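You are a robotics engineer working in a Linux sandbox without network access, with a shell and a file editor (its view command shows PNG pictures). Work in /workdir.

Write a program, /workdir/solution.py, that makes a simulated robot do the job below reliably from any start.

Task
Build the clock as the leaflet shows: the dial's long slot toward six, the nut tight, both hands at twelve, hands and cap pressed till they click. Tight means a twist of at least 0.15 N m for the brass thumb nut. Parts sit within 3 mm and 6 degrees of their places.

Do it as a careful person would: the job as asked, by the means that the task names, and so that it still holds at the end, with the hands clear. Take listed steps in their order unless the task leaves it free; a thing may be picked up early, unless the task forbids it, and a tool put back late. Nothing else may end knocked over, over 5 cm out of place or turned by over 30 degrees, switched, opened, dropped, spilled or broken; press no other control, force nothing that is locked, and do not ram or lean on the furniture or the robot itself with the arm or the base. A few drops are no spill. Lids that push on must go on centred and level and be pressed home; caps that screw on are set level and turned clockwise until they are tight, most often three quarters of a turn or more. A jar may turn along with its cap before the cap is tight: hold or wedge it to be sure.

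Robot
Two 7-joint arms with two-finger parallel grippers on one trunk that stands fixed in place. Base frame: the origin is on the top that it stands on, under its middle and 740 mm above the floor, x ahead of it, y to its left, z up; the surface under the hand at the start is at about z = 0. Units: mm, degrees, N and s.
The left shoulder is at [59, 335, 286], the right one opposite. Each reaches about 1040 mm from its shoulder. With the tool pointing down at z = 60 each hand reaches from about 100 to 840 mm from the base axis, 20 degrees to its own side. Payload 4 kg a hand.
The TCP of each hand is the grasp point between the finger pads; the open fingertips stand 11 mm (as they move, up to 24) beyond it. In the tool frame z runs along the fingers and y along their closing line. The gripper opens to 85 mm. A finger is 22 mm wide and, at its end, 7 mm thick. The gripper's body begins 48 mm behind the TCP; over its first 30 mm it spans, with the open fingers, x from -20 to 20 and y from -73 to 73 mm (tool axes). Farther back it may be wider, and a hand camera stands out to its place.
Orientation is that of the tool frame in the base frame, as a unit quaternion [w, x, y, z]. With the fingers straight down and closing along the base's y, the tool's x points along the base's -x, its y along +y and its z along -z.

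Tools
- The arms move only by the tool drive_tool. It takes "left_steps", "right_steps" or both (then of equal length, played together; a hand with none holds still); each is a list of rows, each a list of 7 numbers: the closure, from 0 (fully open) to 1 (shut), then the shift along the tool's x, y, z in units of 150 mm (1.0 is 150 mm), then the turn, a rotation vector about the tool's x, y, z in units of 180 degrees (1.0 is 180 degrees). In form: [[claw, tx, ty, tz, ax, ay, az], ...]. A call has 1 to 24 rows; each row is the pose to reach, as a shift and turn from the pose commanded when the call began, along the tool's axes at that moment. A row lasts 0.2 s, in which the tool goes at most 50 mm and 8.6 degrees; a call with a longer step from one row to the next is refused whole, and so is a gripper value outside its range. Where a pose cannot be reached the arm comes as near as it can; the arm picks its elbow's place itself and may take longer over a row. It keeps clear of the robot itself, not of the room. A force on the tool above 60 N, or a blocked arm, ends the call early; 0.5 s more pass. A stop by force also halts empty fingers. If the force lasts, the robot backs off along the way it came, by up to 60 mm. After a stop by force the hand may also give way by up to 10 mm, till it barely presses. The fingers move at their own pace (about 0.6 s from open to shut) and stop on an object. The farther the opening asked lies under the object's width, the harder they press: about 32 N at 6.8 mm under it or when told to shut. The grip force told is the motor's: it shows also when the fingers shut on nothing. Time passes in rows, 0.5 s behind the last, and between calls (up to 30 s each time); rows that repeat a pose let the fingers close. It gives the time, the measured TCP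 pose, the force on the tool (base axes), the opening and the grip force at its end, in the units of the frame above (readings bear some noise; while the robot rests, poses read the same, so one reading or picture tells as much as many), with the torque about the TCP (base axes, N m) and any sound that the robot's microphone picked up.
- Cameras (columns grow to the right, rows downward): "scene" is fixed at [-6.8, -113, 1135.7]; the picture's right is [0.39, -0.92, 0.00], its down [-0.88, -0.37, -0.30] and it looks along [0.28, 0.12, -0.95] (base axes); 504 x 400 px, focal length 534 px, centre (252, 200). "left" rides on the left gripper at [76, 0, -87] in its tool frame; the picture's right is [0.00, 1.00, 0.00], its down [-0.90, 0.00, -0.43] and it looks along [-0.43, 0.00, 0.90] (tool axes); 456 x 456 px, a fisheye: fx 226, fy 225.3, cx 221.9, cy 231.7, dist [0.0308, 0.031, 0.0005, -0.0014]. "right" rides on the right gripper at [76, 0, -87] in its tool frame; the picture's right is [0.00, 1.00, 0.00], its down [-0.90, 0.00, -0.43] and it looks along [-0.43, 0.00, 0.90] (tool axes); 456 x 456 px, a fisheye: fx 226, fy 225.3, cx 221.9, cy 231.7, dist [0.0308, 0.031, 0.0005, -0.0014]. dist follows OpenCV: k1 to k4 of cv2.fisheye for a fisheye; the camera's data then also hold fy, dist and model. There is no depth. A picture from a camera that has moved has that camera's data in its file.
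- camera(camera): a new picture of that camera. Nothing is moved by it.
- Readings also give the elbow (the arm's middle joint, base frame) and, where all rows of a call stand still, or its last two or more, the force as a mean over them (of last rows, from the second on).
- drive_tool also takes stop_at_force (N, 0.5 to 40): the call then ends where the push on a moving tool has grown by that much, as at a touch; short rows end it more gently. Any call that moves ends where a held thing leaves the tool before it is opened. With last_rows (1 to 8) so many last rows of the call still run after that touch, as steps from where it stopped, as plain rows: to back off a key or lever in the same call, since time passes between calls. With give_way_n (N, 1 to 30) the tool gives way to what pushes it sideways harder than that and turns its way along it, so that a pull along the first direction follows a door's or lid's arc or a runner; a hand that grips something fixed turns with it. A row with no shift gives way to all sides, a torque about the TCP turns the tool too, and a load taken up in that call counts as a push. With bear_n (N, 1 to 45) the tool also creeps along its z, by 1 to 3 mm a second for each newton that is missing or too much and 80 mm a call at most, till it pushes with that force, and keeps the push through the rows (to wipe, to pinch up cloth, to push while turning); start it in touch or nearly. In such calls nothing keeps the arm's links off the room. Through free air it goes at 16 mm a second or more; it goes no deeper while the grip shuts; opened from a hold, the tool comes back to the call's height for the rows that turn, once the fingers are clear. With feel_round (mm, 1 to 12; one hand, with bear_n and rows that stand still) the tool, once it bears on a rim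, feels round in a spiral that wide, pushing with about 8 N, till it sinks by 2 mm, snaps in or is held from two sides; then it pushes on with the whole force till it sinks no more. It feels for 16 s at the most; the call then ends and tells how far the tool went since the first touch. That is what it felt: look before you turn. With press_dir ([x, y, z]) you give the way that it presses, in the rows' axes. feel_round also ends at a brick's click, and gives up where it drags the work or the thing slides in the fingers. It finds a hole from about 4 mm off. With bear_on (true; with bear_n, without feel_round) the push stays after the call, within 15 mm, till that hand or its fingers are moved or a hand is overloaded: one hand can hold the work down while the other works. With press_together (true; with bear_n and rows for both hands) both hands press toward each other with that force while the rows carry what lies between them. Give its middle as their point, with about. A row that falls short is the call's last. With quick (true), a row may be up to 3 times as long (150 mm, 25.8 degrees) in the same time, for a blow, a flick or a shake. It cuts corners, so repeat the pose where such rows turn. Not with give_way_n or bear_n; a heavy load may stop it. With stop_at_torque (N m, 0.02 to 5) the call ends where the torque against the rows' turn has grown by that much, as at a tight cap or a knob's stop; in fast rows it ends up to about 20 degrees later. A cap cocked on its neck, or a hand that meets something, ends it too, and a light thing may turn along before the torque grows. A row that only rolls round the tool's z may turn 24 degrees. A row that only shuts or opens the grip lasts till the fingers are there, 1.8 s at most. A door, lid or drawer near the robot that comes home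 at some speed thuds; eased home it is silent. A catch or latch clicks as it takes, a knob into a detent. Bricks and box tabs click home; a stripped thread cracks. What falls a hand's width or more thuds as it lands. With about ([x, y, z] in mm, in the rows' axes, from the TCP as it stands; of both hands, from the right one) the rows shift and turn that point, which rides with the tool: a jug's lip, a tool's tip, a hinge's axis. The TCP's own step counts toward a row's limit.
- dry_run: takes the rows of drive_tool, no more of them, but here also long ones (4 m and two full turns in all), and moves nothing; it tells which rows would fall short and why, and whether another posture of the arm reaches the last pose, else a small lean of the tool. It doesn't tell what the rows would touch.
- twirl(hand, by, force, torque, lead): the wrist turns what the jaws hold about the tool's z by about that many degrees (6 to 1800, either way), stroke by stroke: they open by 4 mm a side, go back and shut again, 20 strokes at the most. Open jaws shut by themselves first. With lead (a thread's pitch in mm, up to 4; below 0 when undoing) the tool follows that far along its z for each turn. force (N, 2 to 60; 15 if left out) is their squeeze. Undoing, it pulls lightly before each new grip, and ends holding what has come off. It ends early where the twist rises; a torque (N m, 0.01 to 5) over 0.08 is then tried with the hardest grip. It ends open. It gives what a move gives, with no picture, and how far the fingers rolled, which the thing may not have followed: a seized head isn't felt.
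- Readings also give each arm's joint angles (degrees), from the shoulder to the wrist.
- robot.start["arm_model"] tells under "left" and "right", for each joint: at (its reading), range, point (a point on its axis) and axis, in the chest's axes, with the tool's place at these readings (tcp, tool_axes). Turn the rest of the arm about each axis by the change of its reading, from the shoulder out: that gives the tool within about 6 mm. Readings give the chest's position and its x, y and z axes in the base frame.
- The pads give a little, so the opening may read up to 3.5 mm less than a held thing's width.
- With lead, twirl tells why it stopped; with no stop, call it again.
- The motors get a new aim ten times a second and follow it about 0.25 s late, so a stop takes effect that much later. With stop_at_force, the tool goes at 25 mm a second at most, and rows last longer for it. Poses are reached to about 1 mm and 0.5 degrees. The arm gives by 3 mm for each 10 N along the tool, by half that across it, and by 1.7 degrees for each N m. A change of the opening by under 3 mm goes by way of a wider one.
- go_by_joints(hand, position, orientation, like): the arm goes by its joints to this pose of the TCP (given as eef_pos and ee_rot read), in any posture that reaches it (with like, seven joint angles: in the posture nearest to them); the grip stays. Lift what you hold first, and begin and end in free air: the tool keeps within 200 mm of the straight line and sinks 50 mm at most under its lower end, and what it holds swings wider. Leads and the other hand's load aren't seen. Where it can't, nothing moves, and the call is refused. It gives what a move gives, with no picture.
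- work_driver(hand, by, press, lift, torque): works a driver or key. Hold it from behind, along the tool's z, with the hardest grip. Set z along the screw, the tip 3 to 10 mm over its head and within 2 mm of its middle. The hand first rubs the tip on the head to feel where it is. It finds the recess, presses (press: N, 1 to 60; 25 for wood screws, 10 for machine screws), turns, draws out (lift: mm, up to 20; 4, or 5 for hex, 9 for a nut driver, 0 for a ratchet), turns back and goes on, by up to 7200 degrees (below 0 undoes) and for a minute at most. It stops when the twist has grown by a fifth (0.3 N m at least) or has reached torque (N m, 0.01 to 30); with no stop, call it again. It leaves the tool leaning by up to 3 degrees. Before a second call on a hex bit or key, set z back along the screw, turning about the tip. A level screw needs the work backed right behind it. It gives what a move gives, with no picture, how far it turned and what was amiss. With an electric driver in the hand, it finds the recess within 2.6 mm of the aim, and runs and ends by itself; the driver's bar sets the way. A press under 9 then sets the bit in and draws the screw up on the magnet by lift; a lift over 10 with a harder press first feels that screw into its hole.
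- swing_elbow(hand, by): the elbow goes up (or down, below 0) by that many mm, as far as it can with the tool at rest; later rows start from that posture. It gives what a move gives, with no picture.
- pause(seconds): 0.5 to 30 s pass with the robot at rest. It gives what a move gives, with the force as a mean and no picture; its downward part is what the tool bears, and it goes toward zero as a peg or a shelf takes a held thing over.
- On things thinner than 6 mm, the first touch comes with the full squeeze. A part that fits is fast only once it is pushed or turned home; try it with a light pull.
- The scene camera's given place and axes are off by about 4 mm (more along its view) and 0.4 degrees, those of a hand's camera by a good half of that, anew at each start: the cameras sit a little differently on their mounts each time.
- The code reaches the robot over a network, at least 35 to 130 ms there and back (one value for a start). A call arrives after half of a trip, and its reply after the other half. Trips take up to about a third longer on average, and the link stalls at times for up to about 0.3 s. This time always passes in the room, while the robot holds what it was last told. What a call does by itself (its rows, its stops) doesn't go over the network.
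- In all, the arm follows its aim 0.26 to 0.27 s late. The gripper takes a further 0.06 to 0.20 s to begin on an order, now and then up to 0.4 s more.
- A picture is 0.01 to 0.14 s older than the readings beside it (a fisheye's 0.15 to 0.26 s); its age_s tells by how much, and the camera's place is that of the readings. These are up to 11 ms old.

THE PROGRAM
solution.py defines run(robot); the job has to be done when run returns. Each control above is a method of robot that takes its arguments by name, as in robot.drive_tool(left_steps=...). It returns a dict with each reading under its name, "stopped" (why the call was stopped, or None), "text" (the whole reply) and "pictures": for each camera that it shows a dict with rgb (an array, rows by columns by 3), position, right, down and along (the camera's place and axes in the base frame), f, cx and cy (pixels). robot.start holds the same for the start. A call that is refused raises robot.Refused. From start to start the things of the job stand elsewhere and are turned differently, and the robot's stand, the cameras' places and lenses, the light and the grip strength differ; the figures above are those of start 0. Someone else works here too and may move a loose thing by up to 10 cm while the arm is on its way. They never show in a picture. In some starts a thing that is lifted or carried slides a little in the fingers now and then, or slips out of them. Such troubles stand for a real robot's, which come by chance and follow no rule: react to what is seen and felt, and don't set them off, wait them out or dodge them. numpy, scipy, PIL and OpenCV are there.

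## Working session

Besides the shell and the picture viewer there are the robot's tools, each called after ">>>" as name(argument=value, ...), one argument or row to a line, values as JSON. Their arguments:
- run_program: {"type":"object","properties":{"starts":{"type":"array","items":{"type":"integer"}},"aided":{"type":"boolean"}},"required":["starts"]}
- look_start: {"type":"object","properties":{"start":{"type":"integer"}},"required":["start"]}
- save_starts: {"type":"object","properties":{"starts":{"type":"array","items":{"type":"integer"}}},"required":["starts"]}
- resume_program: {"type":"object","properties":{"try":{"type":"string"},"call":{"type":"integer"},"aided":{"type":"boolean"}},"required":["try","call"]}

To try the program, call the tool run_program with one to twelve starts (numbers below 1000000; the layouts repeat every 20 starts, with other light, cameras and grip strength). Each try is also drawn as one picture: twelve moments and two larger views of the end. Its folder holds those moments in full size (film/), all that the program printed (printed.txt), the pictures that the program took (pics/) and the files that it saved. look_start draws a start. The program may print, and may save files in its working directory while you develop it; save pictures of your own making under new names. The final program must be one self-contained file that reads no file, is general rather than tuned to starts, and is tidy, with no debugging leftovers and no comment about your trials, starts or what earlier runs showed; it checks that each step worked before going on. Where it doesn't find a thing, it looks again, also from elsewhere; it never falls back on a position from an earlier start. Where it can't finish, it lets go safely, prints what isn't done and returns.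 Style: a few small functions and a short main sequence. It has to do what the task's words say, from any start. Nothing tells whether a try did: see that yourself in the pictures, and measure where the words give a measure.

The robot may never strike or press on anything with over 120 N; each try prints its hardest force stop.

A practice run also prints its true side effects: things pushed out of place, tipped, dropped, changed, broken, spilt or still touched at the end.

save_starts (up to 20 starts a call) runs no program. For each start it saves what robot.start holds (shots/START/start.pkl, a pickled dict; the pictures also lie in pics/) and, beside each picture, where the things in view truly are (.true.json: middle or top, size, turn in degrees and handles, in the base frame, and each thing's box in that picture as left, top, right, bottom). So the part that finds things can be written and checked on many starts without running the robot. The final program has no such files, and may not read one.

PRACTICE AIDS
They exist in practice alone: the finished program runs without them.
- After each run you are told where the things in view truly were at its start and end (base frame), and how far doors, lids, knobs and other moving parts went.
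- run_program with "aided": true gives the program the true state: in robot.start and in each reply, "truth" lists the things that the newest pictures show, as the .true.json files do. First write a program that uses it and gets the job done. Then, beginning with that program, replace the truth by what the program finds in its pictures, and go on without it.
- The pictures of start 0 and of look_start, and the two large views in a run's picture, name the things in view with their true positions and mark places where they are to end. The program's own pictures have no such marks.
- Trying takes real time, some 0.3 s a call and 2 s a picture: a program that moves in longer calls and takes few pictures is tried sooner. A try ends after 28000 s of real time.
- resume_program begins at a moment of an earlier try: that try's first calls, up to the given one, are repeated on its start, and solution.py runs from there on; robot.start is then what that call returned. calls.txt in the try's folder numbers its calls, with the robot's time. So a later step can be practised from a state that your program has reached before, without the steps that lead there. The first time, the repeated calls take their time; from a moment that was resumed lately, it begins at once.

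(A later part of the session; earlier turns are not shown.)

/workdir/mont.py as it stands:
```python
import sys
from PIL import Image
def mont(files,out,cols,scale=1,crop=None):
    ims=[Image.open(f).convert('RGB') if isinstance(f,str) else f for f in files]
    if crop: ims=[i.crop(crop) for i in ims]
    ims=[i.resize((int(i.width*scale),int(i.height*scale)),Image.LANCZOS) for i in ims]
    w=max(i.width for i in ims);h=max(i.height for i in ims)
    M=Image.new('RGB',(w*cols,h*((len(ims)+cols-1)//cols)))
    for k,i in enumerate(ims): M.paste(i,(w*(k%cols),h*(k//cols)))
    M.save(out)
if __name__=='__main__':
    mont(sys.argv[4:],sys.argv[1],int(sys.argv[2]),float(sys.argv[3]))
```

>>> look_start(
  start=17,
)

```text
time: 0.0
left_eef_pos: [448.2, 102.9, 249.9]
left_ee_rot: [0.0, 0.0, 1.0, 0.0]
left_contact_force: [0.6, -0.1, 0.0]
left_ft_torque: [0.04, 0.0, 0.0]
left_gripper_width: 85.1
left_finger_force: 0.3
left_joint angles: [11.8, 24.6, -27.2, 89.0, 11.8, 69.3, 139.0]
left_elbow: [228.1, 302.3, 672.9]
right_eef_pos: [426.6, -337.2, 317.0]
right_ee_rot: [0.001, 0.0, 1.0, 0.0]
right_contact_force: [-0.7, 0.4, -0.9]
right_ft_torque: [0.02, 0.0, 0.01]
right_gripper_width: 85.1
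right_finger_force: 0.0
right_joint angles: [119.7, -40.2, 78.2, 97.2, 39.3, 92.0, 136.7]
right_elbow: [198.1, -557.5, 607.8]
chest position: [-0.1, 0.1, 285.9]
chest axes: [[1.0, 0.0004, 0.0], [-0.0004, 1.0, 0.0], [0.0, 0.0, 1.0]]
pictures: runs/002_start17/pics/000_scene.png, runs/002_start17/pics/000_right.png, runs/002_start17/pics/000_left.png
```

```bash
cd /workdir; python3 mont.py v/a.png 3 1.4 runs/002_start17/pics/000_{scene,right,left}.png; ls -R runs
```

```text
runs:
002_start17

runs/002_start17:
pics

runs/002_start17/pics:
000_left.json
000_left.png
000_right.json
000_right.png
000_scene.json
000_scene.png
```

View /workdir/v/a.png

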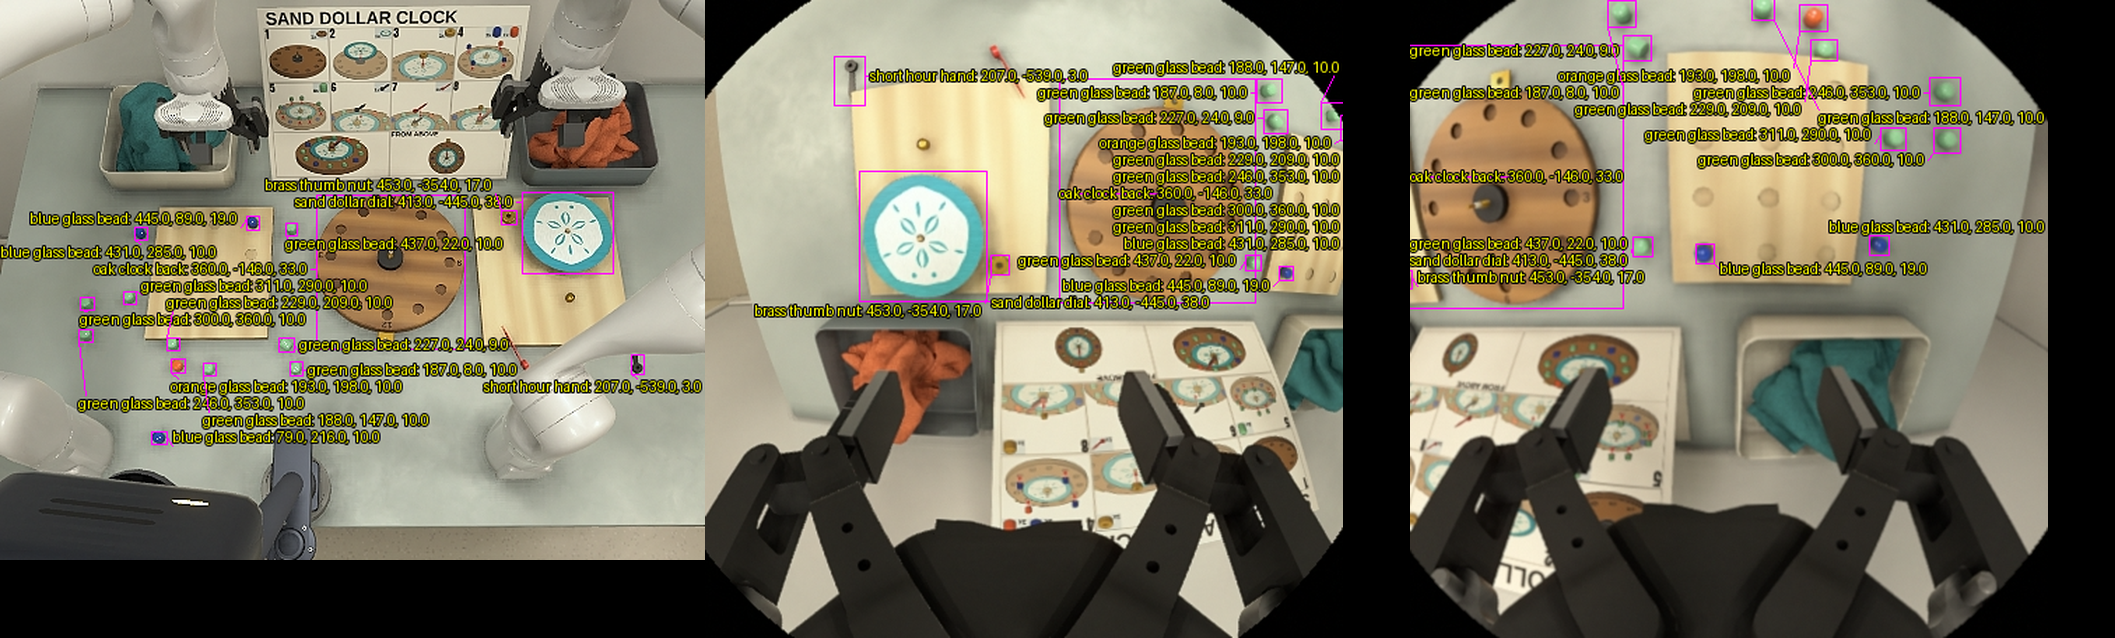

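```bash
cd /workdir; cat > base0.py <<'E'
import numpy as np, cv2, pickle
from scipy.spatial.transform import Rotation as Rot
def quatR(q): return Rot.from_quat([q[1],q[2],q[3],q[0]]).as_matrix()
def Rquat(R):
    q=Rot.from_matrix(R).as_quat(); return [float(q[3]),float(q[0]),float(q[1]),float(q[2])]
DOWN=np.diag([-1.,1.,-1.])
def rz(a): return Rot.from_euler('z',a,degrees=True).as_matrix()
def ry(a): return Rot.from_euler('y',a,degrees=True).as_matrix()
def rx(a): return Rot.from_euler('x',a,degrees=True).as_matrix()
def down(yaw=0,pitch=0): return rz(yaw)@ry(-pitch)@DOWN
CAM=np.array([76.,0,-87])
class Arm:
    def __init__(s,robot,name,st):
        s.robot=robot; s.name=name; s.st=st; s.claw=0.; s.update(robot.start)
    def update(s,r):
        s.st['r']=r; return r
    def get(s,k): return s.st['r'][s.name+'_'+k]
    @property
    def p(s): return np.array(s.get('eef_pos'),float)
    @property
    def R(s): return quatR(s.get('ee_rot'))
    def rows(s,p,R,claw,step=45.,astep=8.):
        p0,R0=s.p,s.R
        d=R0.T@(np.asarray(p,float)-p0); w=Rot.from_matrix(R0.T@R).as_rotvec(degrees=True)
        n=int(max(1,np.ceil(np.linalg.norm(d)/step),np.ceil(np.linalg.norm(w)/astep)))
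        return [[claw,*(d*k/n/150),*(w*k/n/180)] for k in range(1,n+1)]
    def drive(s,rows,**kw):
        rows=[[float(x) for x in r] for r in rows]
        r=s.update(s.robot.drive_tool(**{s.name+'_steps':rows},**kw))
        if r['stopped']: print('  stopped:',r['stopped'])
        return r
    def move(s,p,R=None,claw=None,step=45.,**kw):
        if R is None: R=s.R
        if claw is not None: s.claw=claw
        while True:
            rows=s.rows(p,R,s.claw,step)
            r=s.drive(rows[:24],**kw)
            if len(rows)<=24 or r['stopped']: return r
    def grip(s,claw):
        s.claw=claw; return s.drive([[claw,0,0,0,0,0,0]])
    def look(s):
        return s.robot.camera(camera=s.name)['pictures'][s.name]
    def cam_to(s,c,R): return s.move(np.asarray(c,float)-R@CAM,R)
def rays(c,uv):
    uv=np.asarray(uv,float).reshape(-1,2)
    x=(uv[:,0]-c['cx'])/c['f']; y=(uv[:,1]-c['cy'])/c.get('fy',c['f'])
    if 'dist' in c:
        rd=np.hypot(x,y)+1e-12; th=rd.copy(); k=c['dist']
        for _ in range(12): t2=th*th; th=rd/(1+t2*(k[0]+t2*(k[1]+t2*(k[2]+t2*k[3]))))
        v=np.stack([x/rd*np.sin(th),y/rd*np.sin(th),np.cos(th)],1)
    else: v=np.stack([x,y,np.ones_like(x)],1)
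    return v@np.array([c['right'],c['down'],c['along']])
def hit(c,uv,z):
    d=rays(c,uv); o=np.array(c['position']); return o+d*((z-o[2])/d[:,2])[:,None]
def proj(c,P):
    P=np.asarray(P,float); v=(P-np.array(c['position']))@np.array([c['right'],c['down'],c['along']]).T
    if 'dist' in c:
        r=np.hypot(v[...,0],v[...,1])+1e-12; th=np.arctan2(r,v[...,2]); k=c['dist']; t2=th*th
        s=th*(1+t2*(k[0]+t2*(k[1]+t2*(k[2]+t2*k[3]))))/r
    else: s=1/v[...,2]
    return np.stack([c['cx']+c['f']*v[...,0]*s,c['cy']+c.get('fy',c['f'])*v[...,1]*s],-1)
def ortho(c,x0,y0,z,half,res):
    g=np.arange(-half,half+1e-6,res)
    X,Y=np.meshgrid(x0-g,y0-g,indexing='ij')
    uv=proj(c,np.stack([X,Y,np.full_like(X,z)],-1)).astype(np.float32)
    return cv2.remap(c['rgb'],uv[...,0],uv[...,1],cv2.INTER_CUBIC)
def load(png):
    import json
    from PIL import Image
    c=json.load(open(png[:-4]+'.json')); c['rgb']=np.array(Image.open(png).convert('RGB')); return c
E
python3 - <<'E'
from base0 import *
c=load('shots/17/pics/000_scene.png')
print(c['position'])
print(hit(c,np.array([[274,178],[510,177]])/1.4,0))
for z in (100,150,200,250): print(hit(c,np.array([[258,10],[528,6]])/1.4,z))
for s in (0,3,4,5,12,14,18):
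    c=load(f'shots/{s}/pics/000_scene.png'); print(s,c['position'],c['f'])
E
```

```text
[-114.7, -89.5, 1088.0]
[[ 548.23072512   52.7693196     0.        ]
 [ 550.28165888 -373.55631839    0.        ]]
[[ 845.58803192   84.93731468  100.        ]
 [ 855.14179619 -412.96351409  100.        ]]
[[ 796.99045945   76.10951535  150.        ]
 [ 806.06073363 -396.59390306  150.        ]]
[[ 748.39288699   67.28171602  200.        ]
 [ 756.97967107 -380.22429202  200.        ]]
[[ 699.79531452   58.4539167   250.        ]
 [ 707.89860851 -363.85468098  250.        ]]
0 [-6.8, -113.0, 1135.7] 534.0
3 [-56.1, -16.7, 1115.9] 515.7
4 [-44.4, -115.6, 1124.8] 462.6
5 [-149.3, -50.4, 1082.6] 549.5
12 [38.6, 108.0, 1116.3] 467.1
14 [-26.9, -18.1, 1078.1] 500.6
18 [-54.5, -11.9, 1032.3] 523.8
```

```bash
cd /workdir; cat base0.py > solution.py; cat >> solution.py <<'E'
def run(robot):
    st={}; L=Arm(robot,'left',st); Rr=Arm(robot,'right',st)
    print([ (t['name'],t['centre']) for t in robot.start['truth']])
    L.move([350,350,300],down())
    o=np.array([549,53,0.]); up=np.array([.515,0,.857]); n=np.array([-.857,0,.515])
    R=down(0,33.5)
    for v in (270,190,120):
        for u in (53,160,266,373):
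            Rr.cam_to(o+up*v+np.array([0,-u,0])+n*170,R); Rr.look()
    Rr.move([400,-150,250],down())
    for (x,y,z) in ((360,-146,200),(413,-445,200),(300,-445,170),(207,-539,150),(230,-360,150),(453,-354,160)):
        Rr.cam_to([x,y,z+60],down(0,-15)); r=robot.camera(camera='right'); print(r.get('truth'))
    print(r['text'])
E
```

```text
(no output)
```

>>> run_program(
  starts=[17],
  aided=true,
)

```text
start 17: the program ran to its end; ended at 40 s after 38 calls; force stops 0; side effects: none; picture: runs/003_start17/film.png
truly, at the start (base frame, mm): oak clock back middle [360.0, -146.0, 33.0], turned 86.0 degrees; orange glass bead middle [193.0, 198.0, 10.0], turned 161.0 degrees; green glass bead middle [437.0, 22.0, 10.0], turned 179.0 degrees; green glass bead middle [300.0, 360.0, 10.0], turned -148.0 degrees; blue glass bead middle [445.0, 89.0, 19.0], turned -90.0 degrees; green glass bead middle [227.0, 24.0, 9.0], turned -26.0 degrees; green glass bead middle [246.0, 353.0, 10.0], turned -173.0 degrees; blue glass bead middle [431.0, 285.0, 10.0], turned 77.0 degrees; green glass bead middle [229.0, 209.0, 10.0], turned -12.0 degrees; green glass bead middle [311.0, 290.0, 10.0], turned -57.0 degrees; blue glass bead middle [79.0, 216.0, 10.0], turned -139.0 degrees; green glass bead middle [188.0, 147.0, 10.0], turned -158.0 degrees; green glass bead middle [187.0, 8.0, 10.0], turned -81.0 degrees; sand dollar dial middle [413.0, -445.0, 38.0], turned -90.0 degrees; brass thumb nut middle [453.0, -354.0, 17.0], turned -155.0 degrees; short hour hand middle [207.0, -539.0, 3.0], turned -92.0 degrees
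truly, at the end (base frame, mm): oak clock back middle [360.0, -146.0, 33.0], turned 86.0 degrees; orange glass bead middle [193.0, 198.0, 10.0], turned 161.0 degrees; green glass bead middle [437.0, 22.0, 10.0], turned 179.0 degrees; green glass bead middle [300.0, 360.0, 10.0], turned -148.0 degrees; blue glass bead middle [445.0, 89.0, 19.0], turned -90.0 degrees; green glass bead middle [227.0, 24.0, 9.0], turned -26.0 degrees; green glass bead middle [246.0, 353.0, 10.0], turned -173.0 degrees; blue glass bead middle [431.0, 285.0, 10.0], turned 77.0 degrees; green glass bead middle [229.0, 209.0, 10.0], turned -12.0 degrees; green glass bead middle [311.0, 290.0, 10.0], turned -57.0 degrees; blue glass bead middle [79.0, 216.0, 10.0], turned -139.0 degrees; green glass bead middle [188.0, 147.0, 10.0], turned -158.0 degrees; green glass bead middle [187.0, 8.0, 10.0], turned -81.0 degrees; sand dollar dial middle [413.0, -445.0, 38.0], turned -90.0 degrees; brass thumb nut middle [453.0, -354.0, 17.0], turned -155.0 degrees; short hour hand middle [207.0, -539.0, 3.0], turned -92.0 degrees
], 'size': [24.0, 24.0, 9.0], 'yaw': -155.0, 'tilt': 0, 'foot_top_z': [12.0, 21.0]}, {'name': 'short hour hand', 'centre': [207.0, -539.0, 3.0], 'size': [16.0, 58.0, 6.0], 'yaw': -92.0, 'tilt': 0, 'foot_top_z': [0.0, 7.0]}]
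[{'name': 'oak clock back', 'centre': [360.0, -146.0, 33.0], 'size': [250.0, 275.0, 67.0], 'yaw': 86.0, 'tilt': 0, 'foot_top_z': [0.0, 67.0]}, {'name': 'orange glass bead', 'centre': [193.0, 198.0, 10.0], 'size': [18.0, 18.0, 19.0], 'yaw': 161.0, 'tilt': 0, 'foot_top_z': [0.0, 19.0]}, {'name': 'green glass bead', 'centre': [437.0, 22.0, 10.0], 'size': [18.0, 18.0, 19.0], 'yaw': 179.0, 'tilt': 0, 'foot_top_z': [0.0, 19.0]}, {'name': 'green glass bead', 'centre': [300.0, 360.0, 10.0], 'size': [18.0, 18.0, 19.0], 'yaw': -148.0, 'tilt': 0, 'foot_top_z': [0.0, 19.0]}, {'name': 'blue glass bead', 'centre': [445.0, 89.0, 19.0], 'size': [18.0, 18.0, 19.0], 'yaw': -90.0, 'tilt': 0, 'foot_top_z': [9.0, 28.0]}, {'name': 'green glass bead', 'centre': [227.0, 24.0, 9.0], 'size': [18.0, 18.0, 19.0], 'yaw': -26.0, 'tilt': 93, 'foot_top_z': [-4.0, 21.0]}, {'name': 'green glass bead', 'centre': [246.0, 353.0, 10.0], 'size': [18.0, 18.0, 19.0], 'yaw': -173.0, 'tilt': 0, 'foot_top_z': [0.0, 19.0]}, {'name': 'blue glass bead', 'centre': [431.0, 285.0, 10.0], 'size': [18.0, 18.0, 19.0], 'yaw': 77.0, 'tilt': 0, 'foot_top_z': [0.0, 19.0]}, {'name': 'green glass bead', 'centre': [229.0, 209.0, 10.0], 'size': [18.0, 18.0, 19.0], 'yaw': -12.0, 'tilt': 0, 'foot_top_z': [0.0, 19.0]}, {'name': 'green glass bead', 'centre': [311.0, 290.0, 10.0], 'size': [18.0, 18.0, 19.0], 'yaw': -57.0, 'tilt': 0, 'foot_top_z': [0.0, 19.0]}, {'name': 'blue glass bead', 'centre': [79.0, 216.0, 10.0], 'size': [18.0, 18.0, 19.0], 'yaw': -139.0, 'tilt': 0, 'foot_top_z': [0.0, 19.0]}, {'name': 'green glass bead', 'centre': [188.0, 147.0, 10.0], 'size': [18.0, 18.0, 19.0], 'yaw': -158.0, 'tilt': 0, 'foot_top_z': [0.0, 19.0]}, {'name': 'green glass bead', 'centre': [187.0, 8.0, 10.0], 'size': [18.0, 18.0, 19.0], 'yaw': -81.0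, 'tilt': 0, 'foot_top_z': [0.0, 19.0]}, {'name': 'sand dollar dial', 'centre': [413.0, -445.0, 38.0], 'size': [150.0, 150.0, 4.0], 'yaw': -90.0, 'tilt': 0, 'foot_top_z': [36.0, 40.0]}, {'name': 'brass thumb nut', 'centre': [453.0, -354.0, 17.0], 'size': [24.0, 24.0, 9.0], 'yaw': -155.0, 'tilt': 0, 'foot_top_z': [12.0, 21.0]}, {'name': 'short hour hand', 'centre': [207.0, -539.0, 3.0], 'size': [16.0, 58.0, 6.0], 'yaw': -92.0, 'tilt': 0, 'foot_top_z': [0.0, 7.0]}]
taken
```

```bash
cd /workdir; ls runs/003_start17 runs/003_start17/pics; cat runs/003_start17/calls.txt | cut -c1-200 | head -8; python3 - <<'E'
from base0 import *
import glob
from PIL import Image
fs=sorted(glob.glob('runs/003_start17/pics/*right.png'))
print(fs)
E
```

```text
runs/003_start17:
calls.txt
film
film.png
pics
printed.txt
solution.py

runs/003_start17/pics:
000_left.json
000_left.png
000_right.json
000_right.png
000_scene.json
000_scene.png
004_right.json
004_right.png
006_right.json
006_right.png
008_right.json
008_right.png
011_right.json
011_right.png
013_right.json
013_right.png
015_right.json
015_right.png
017_right.json
017_right.png
020_right.json
020_right.png
022_right.json
022_right.png
024_right.json
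024_right.png
027_right.json
027_right.png
029_right.json
029_right.png
033_right.json
033_right.png
035_right.json
035_right.png
037_right.json
037_right.png
040_right.json
040_right.png
042_right.json
042_right.png
044_right.json
044_right.png
1 4.2 s drive_tool
2 7.1 s drive_tool
3 7.1 s camera
4 8.9 s drive_tool
5 9.0 s camera
6 11.1 s drive_tool
7 11.2 s camera
8 12.4 s drive_tool
['runs/003_start17/pics/000_right.png', 'runs/003_start17/pics/004_right.png', 'runs/003_start17/pics/006_right.png', 'runs/003_start17/pics/008_right.png', 'runs/003_start17/pics/011_right.png', 'runs/003_start17/pics/013_right.png', 'runs/003_start17/pics/015_right.png', 'runs/003_start17/pics/017_right.png', 'runs/003_start17/pics/020_right.png', 'runs/003_start17/pics/022_right.png', 'runs/003_start17/pics/024_right.png', 'runs/003_start17/pics/027_right.png', 'runs/003_start17/pics/029_right.png', 'runs/003_start17/pics/033_right.png', 'runs/003_start17/pics/035_right.png', 'runs/003_start17/pics/037_right.png', 'runs/003_start17/pics/040_right.png', 'runs/003_start17/pics/042_right.png', 'runs/003_start17/pics/044_right.png']
```

```bash
cd /workdir; python3 - <<'E'
from base0 import *
import glob
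from PIL import Image
from mont import mont
fs=sorted(glob.glob('runs/003_start17/pics/*right.png'))[1:]
o=np.array([549,53,0.]); up=np.array([.515,0,.857])
ims=[]
k=0
for v in (270,190,120):
    for u in (53,160,266,373):
        c=load(fs[k]);k+=1
        V,U=np.meshgrid(np.arange(v+10,v-125,-.3),np.arange(u-70,u+70,.3),indexing='ij')
        P=o+V[...,None]*up+U[...,None]*np.array([0,-1,0])
        uv=proj(c,P).astype(np.float32)
        ims.append(Image.fromarray(cv2.remap(c['rgb'],uv[...,0],uv[...,1],cv2.INTER_CUBIC)))
mont(ims,'v/a.png',4)
mont(fs[12:],'v/b.png',3,1.3)
E
```

```text
(no output)
```

View /workdir/v/a.png

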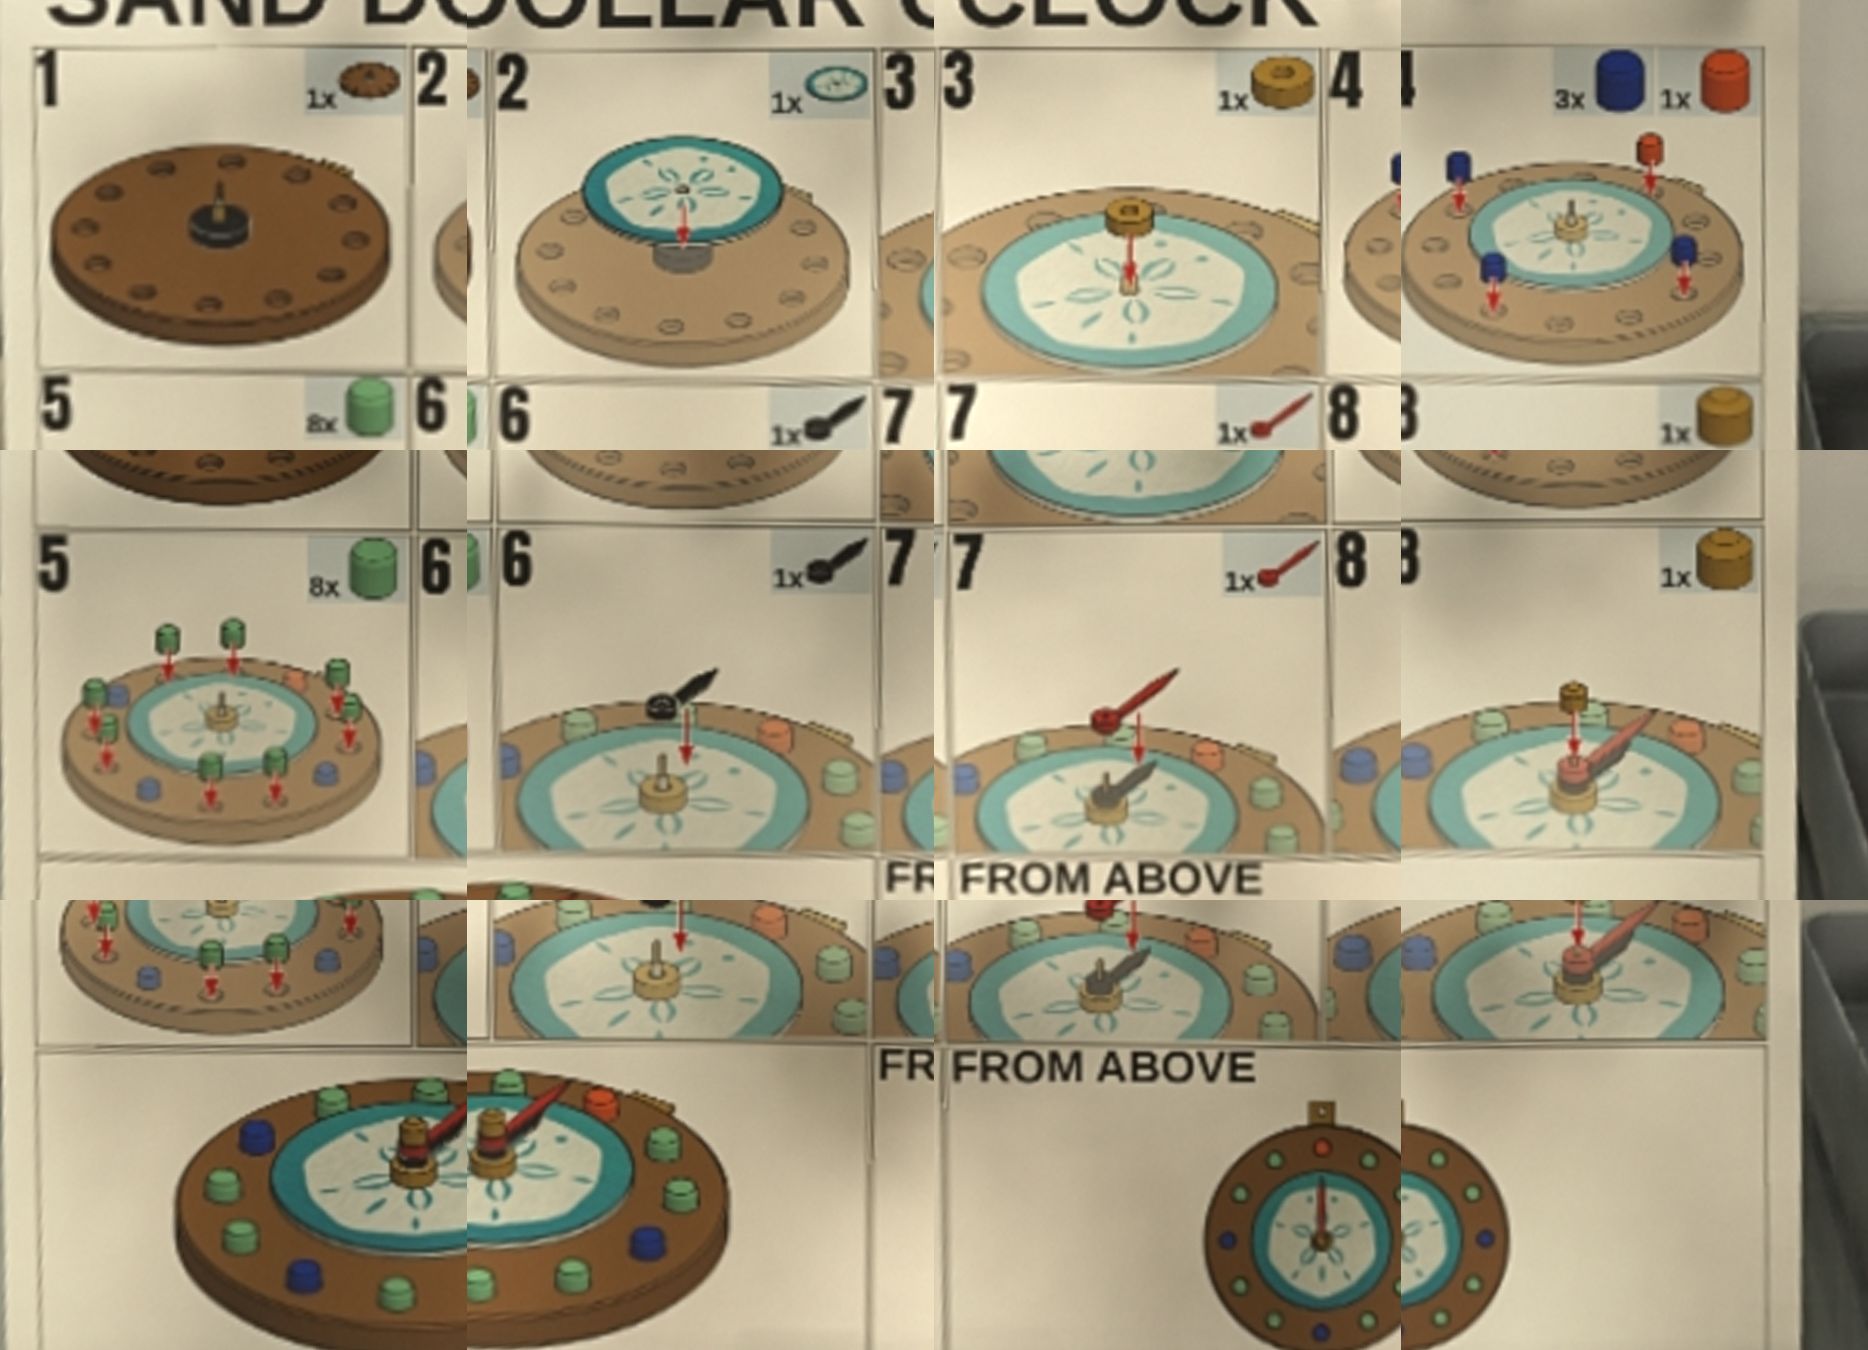

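View /workdir/v/b.png

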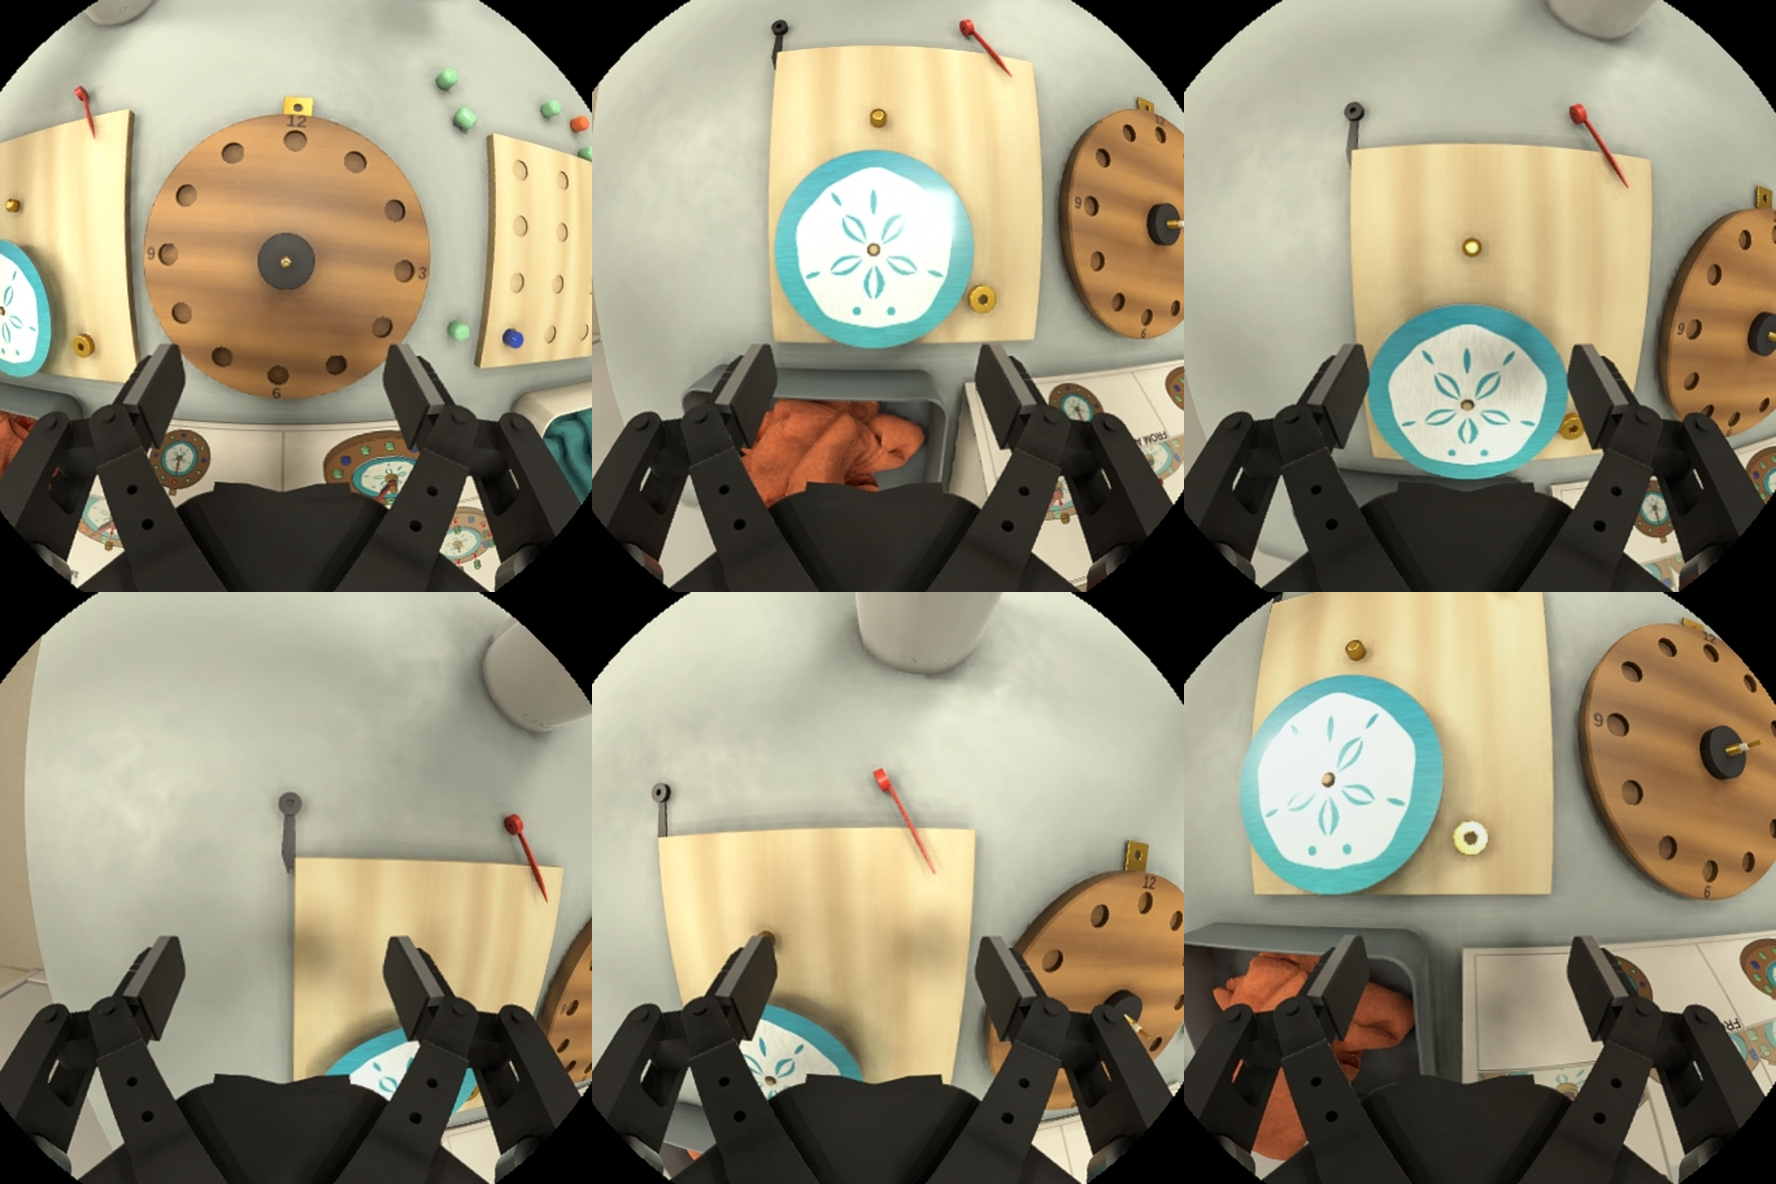

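```bash
cd /workdir; cat base0.py > solution.py; cat >> solution.py <<'E'
def view(A,t,yaw,pitch,ang,dist):
    R=down(yaw,pitch)
    d=rz(yaw)@np.array([np.sin(np.radians(ang)),0,-np.cos(np.radians(ang))])
    c=np.array(t)-d*dist
    p=c-R@CAM
    A.move([A.p[0],A.p[1],170],A.R); A.move([p[0],p[1],170],R); A.move(p,R,stop_at_force=10) if 0 else A.move(p,R)
    A.look(); print(t,np.round(p),np.round(A.p))
def run(robot):
    st={}; L=Arm(robot,'left',st); Rr=Arm(robot,'right',st)
    L.move([350,300,250],down())
    view(Rr,[360,-146,45],0,65,75,150)
    view(Rr,[360,-146,45],0,30,20,110)
    view(Rr,[413,-445,30],-20,62,80,215)
    view(Rr,[300,-445,18],-30,45,35,90)
    view(Rr,[200,-539,3],-90,40,30,90)
    view(Rr,[200,-539,3],-40,25,5,100)
    view(Rr,[200,-340,6],60,40,25,100)
    view(Rr,[200,-340,6],110,25,5,100)
    view(Rr,[453,-354,16],0,30,20,110)
    Rr.move([400,-400,250],down())
    view(L,[227,24,9],-90,45,35,80)
    view(L,[227,24,9],-45,30,5,90)
    view(L,[187,8,9],-90,55,55,100)
    view(L,[445,89,19],0,55,55,100)
E
```

```text
(no output)
```

>>> run_program(
  starts=[17],
)

```text
start 17: the program ran to its end; ended at 49 s after 54 calls; force stops 0; side effects: none; picture: runs/004_start17/film.png
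truly, at the start (base frame, mm): oak clock back middle [360.0, -146.0, 33.0], turned 86.0 degrees; orange glass bead middle [193.0, 198.0, 10.0], turned 161.0 degrees; green glass bead middle [437.0, 22.0, 10.0], turned 179.0 degrees; green glass bead middle [300.0, 360.0, 10.0], turned -148.0 degrees; blue glass bead middle [445.0, 89.0, 19.0], turned -90.0 degrees; green glass bead middle [227.0, 24.0, 9.0], turned -26.0 degrees; green glass bead middle [246.0, 353.0, 10.0], turned -173.0 degrees; blue glass bead middle [431.0, 285.0, 10.0], turned 77.0 degrees; green glass bead middle [229.0, 209.0, 10.0], turned -12.0 degrees; green glass bead middle [311.0, 290.0, 10.0], turned -57.0 degrees; blue glass bead middle [79.0, 216.0, 10.0], turned -139.0 degrees; green glass bead middle [188.0, 147.0, 10.0], turned -158.0 degrees; green glass bead middle [187.0, 8.0, 10.0], turned -81.0 degrees; sand dollar dial middle [413.0, -445.0, 38.0], turned -90.0 degrees; brass thumb nut middle [453.0, -354.0, 17.0], turned -155.0 degrees; short hour hand middle [207.0, -539.0, 3.0], turned -92.0 degrees
truly, at the end (base frame, mm): oak clock back middle [360.0, -146.0, 33.0], turned 86.0 degrees; orange glass bead middle [193.0, 198.0, 10.0], turned 161.0 degrees; green glass bead middle [437.0, 22.0, 10.0], turned 179.0 degrees; green glass bead middle [300.0, 360.0, 10.0], turned -148.0 degrees; blue glass bead middle [445.0, 89.0, 19.0], turned -90.0 degrees; green glass bead middle [227.0, 24.0, 9.0], turned -26.0 degrees; green glass bead middle [246.0, 353.0, 10.0], turned -173.0 degrees; blue glass bead middle [431.0, 285.0, 10.0], turned 77.0 degrees; green glass bead middle [229.0, 209.0, 10.0], turned -12.0 degrees; blue glass bead middle [79.0, 216.0, 10.0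], turned -139.0 degrees; green glass bead middle [188.0, 147.0, 10.0], turned -158.0 degrees; green glass bead middle [187.0, 8.0, 10.0], turned -81.0 degrees; sand dollar dial middle [413.0, -445.0, 38.0], turned -90.0 degrees; brass thumb nut middle [453.0, -354.0, 17.0], turned -155.0 degrees; short hour hand middle [207.0, -539.0, 3.0], turned -92.0 degrees; long minute hand middle [219.0, -344.0, 14.0], turned 27.0 degrees
[360, -146, 45] [ 326. -146.  116.] [ 385. -257.  170.]
[360, -146, 45] [ 432. -146.  111.] [ 429. -146.  112.]
[413, -445, 30] [ 320. -411.   94.] [ 406. -204.  170.]
[300, -445, 18] [ 355. -477.   84.] [ 406. -216.  171.]
[200, -539, 3] [ 200. -608.   63.] [ 401. -227.  171.]
[200, -539, 3] [ 274. -601.   56.] [ 399. -234.  170.]
[200, -340, 6] [ 236. -278.   79.] [ 398. -234.  171.]
[200, -340, 6] [ 167. -249.   59.] [ 398. -233.  170.]
[453, -354, 16] [ 525. -354.   82.] [ 525. -354.   82.]
[227, 24, 9] [227. -45.  67.] [227. -48. 133.]
[227, 24, 9] [299. -48.  61.] [298. -46.  62.]
[187, 8, 9] [187. -25.  79.] [248. -39. 168.]
[445, 89, 19] [478.  89.  89.] [270. -30. 171.]
```

```bash
cd /workdir; d=$(ls -d runs/* | tail -1); python3 mont.py v/a.png 4 1.1 $(ls $d/pics/*.png | tail -n +4)
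```

```text
(no output)
```

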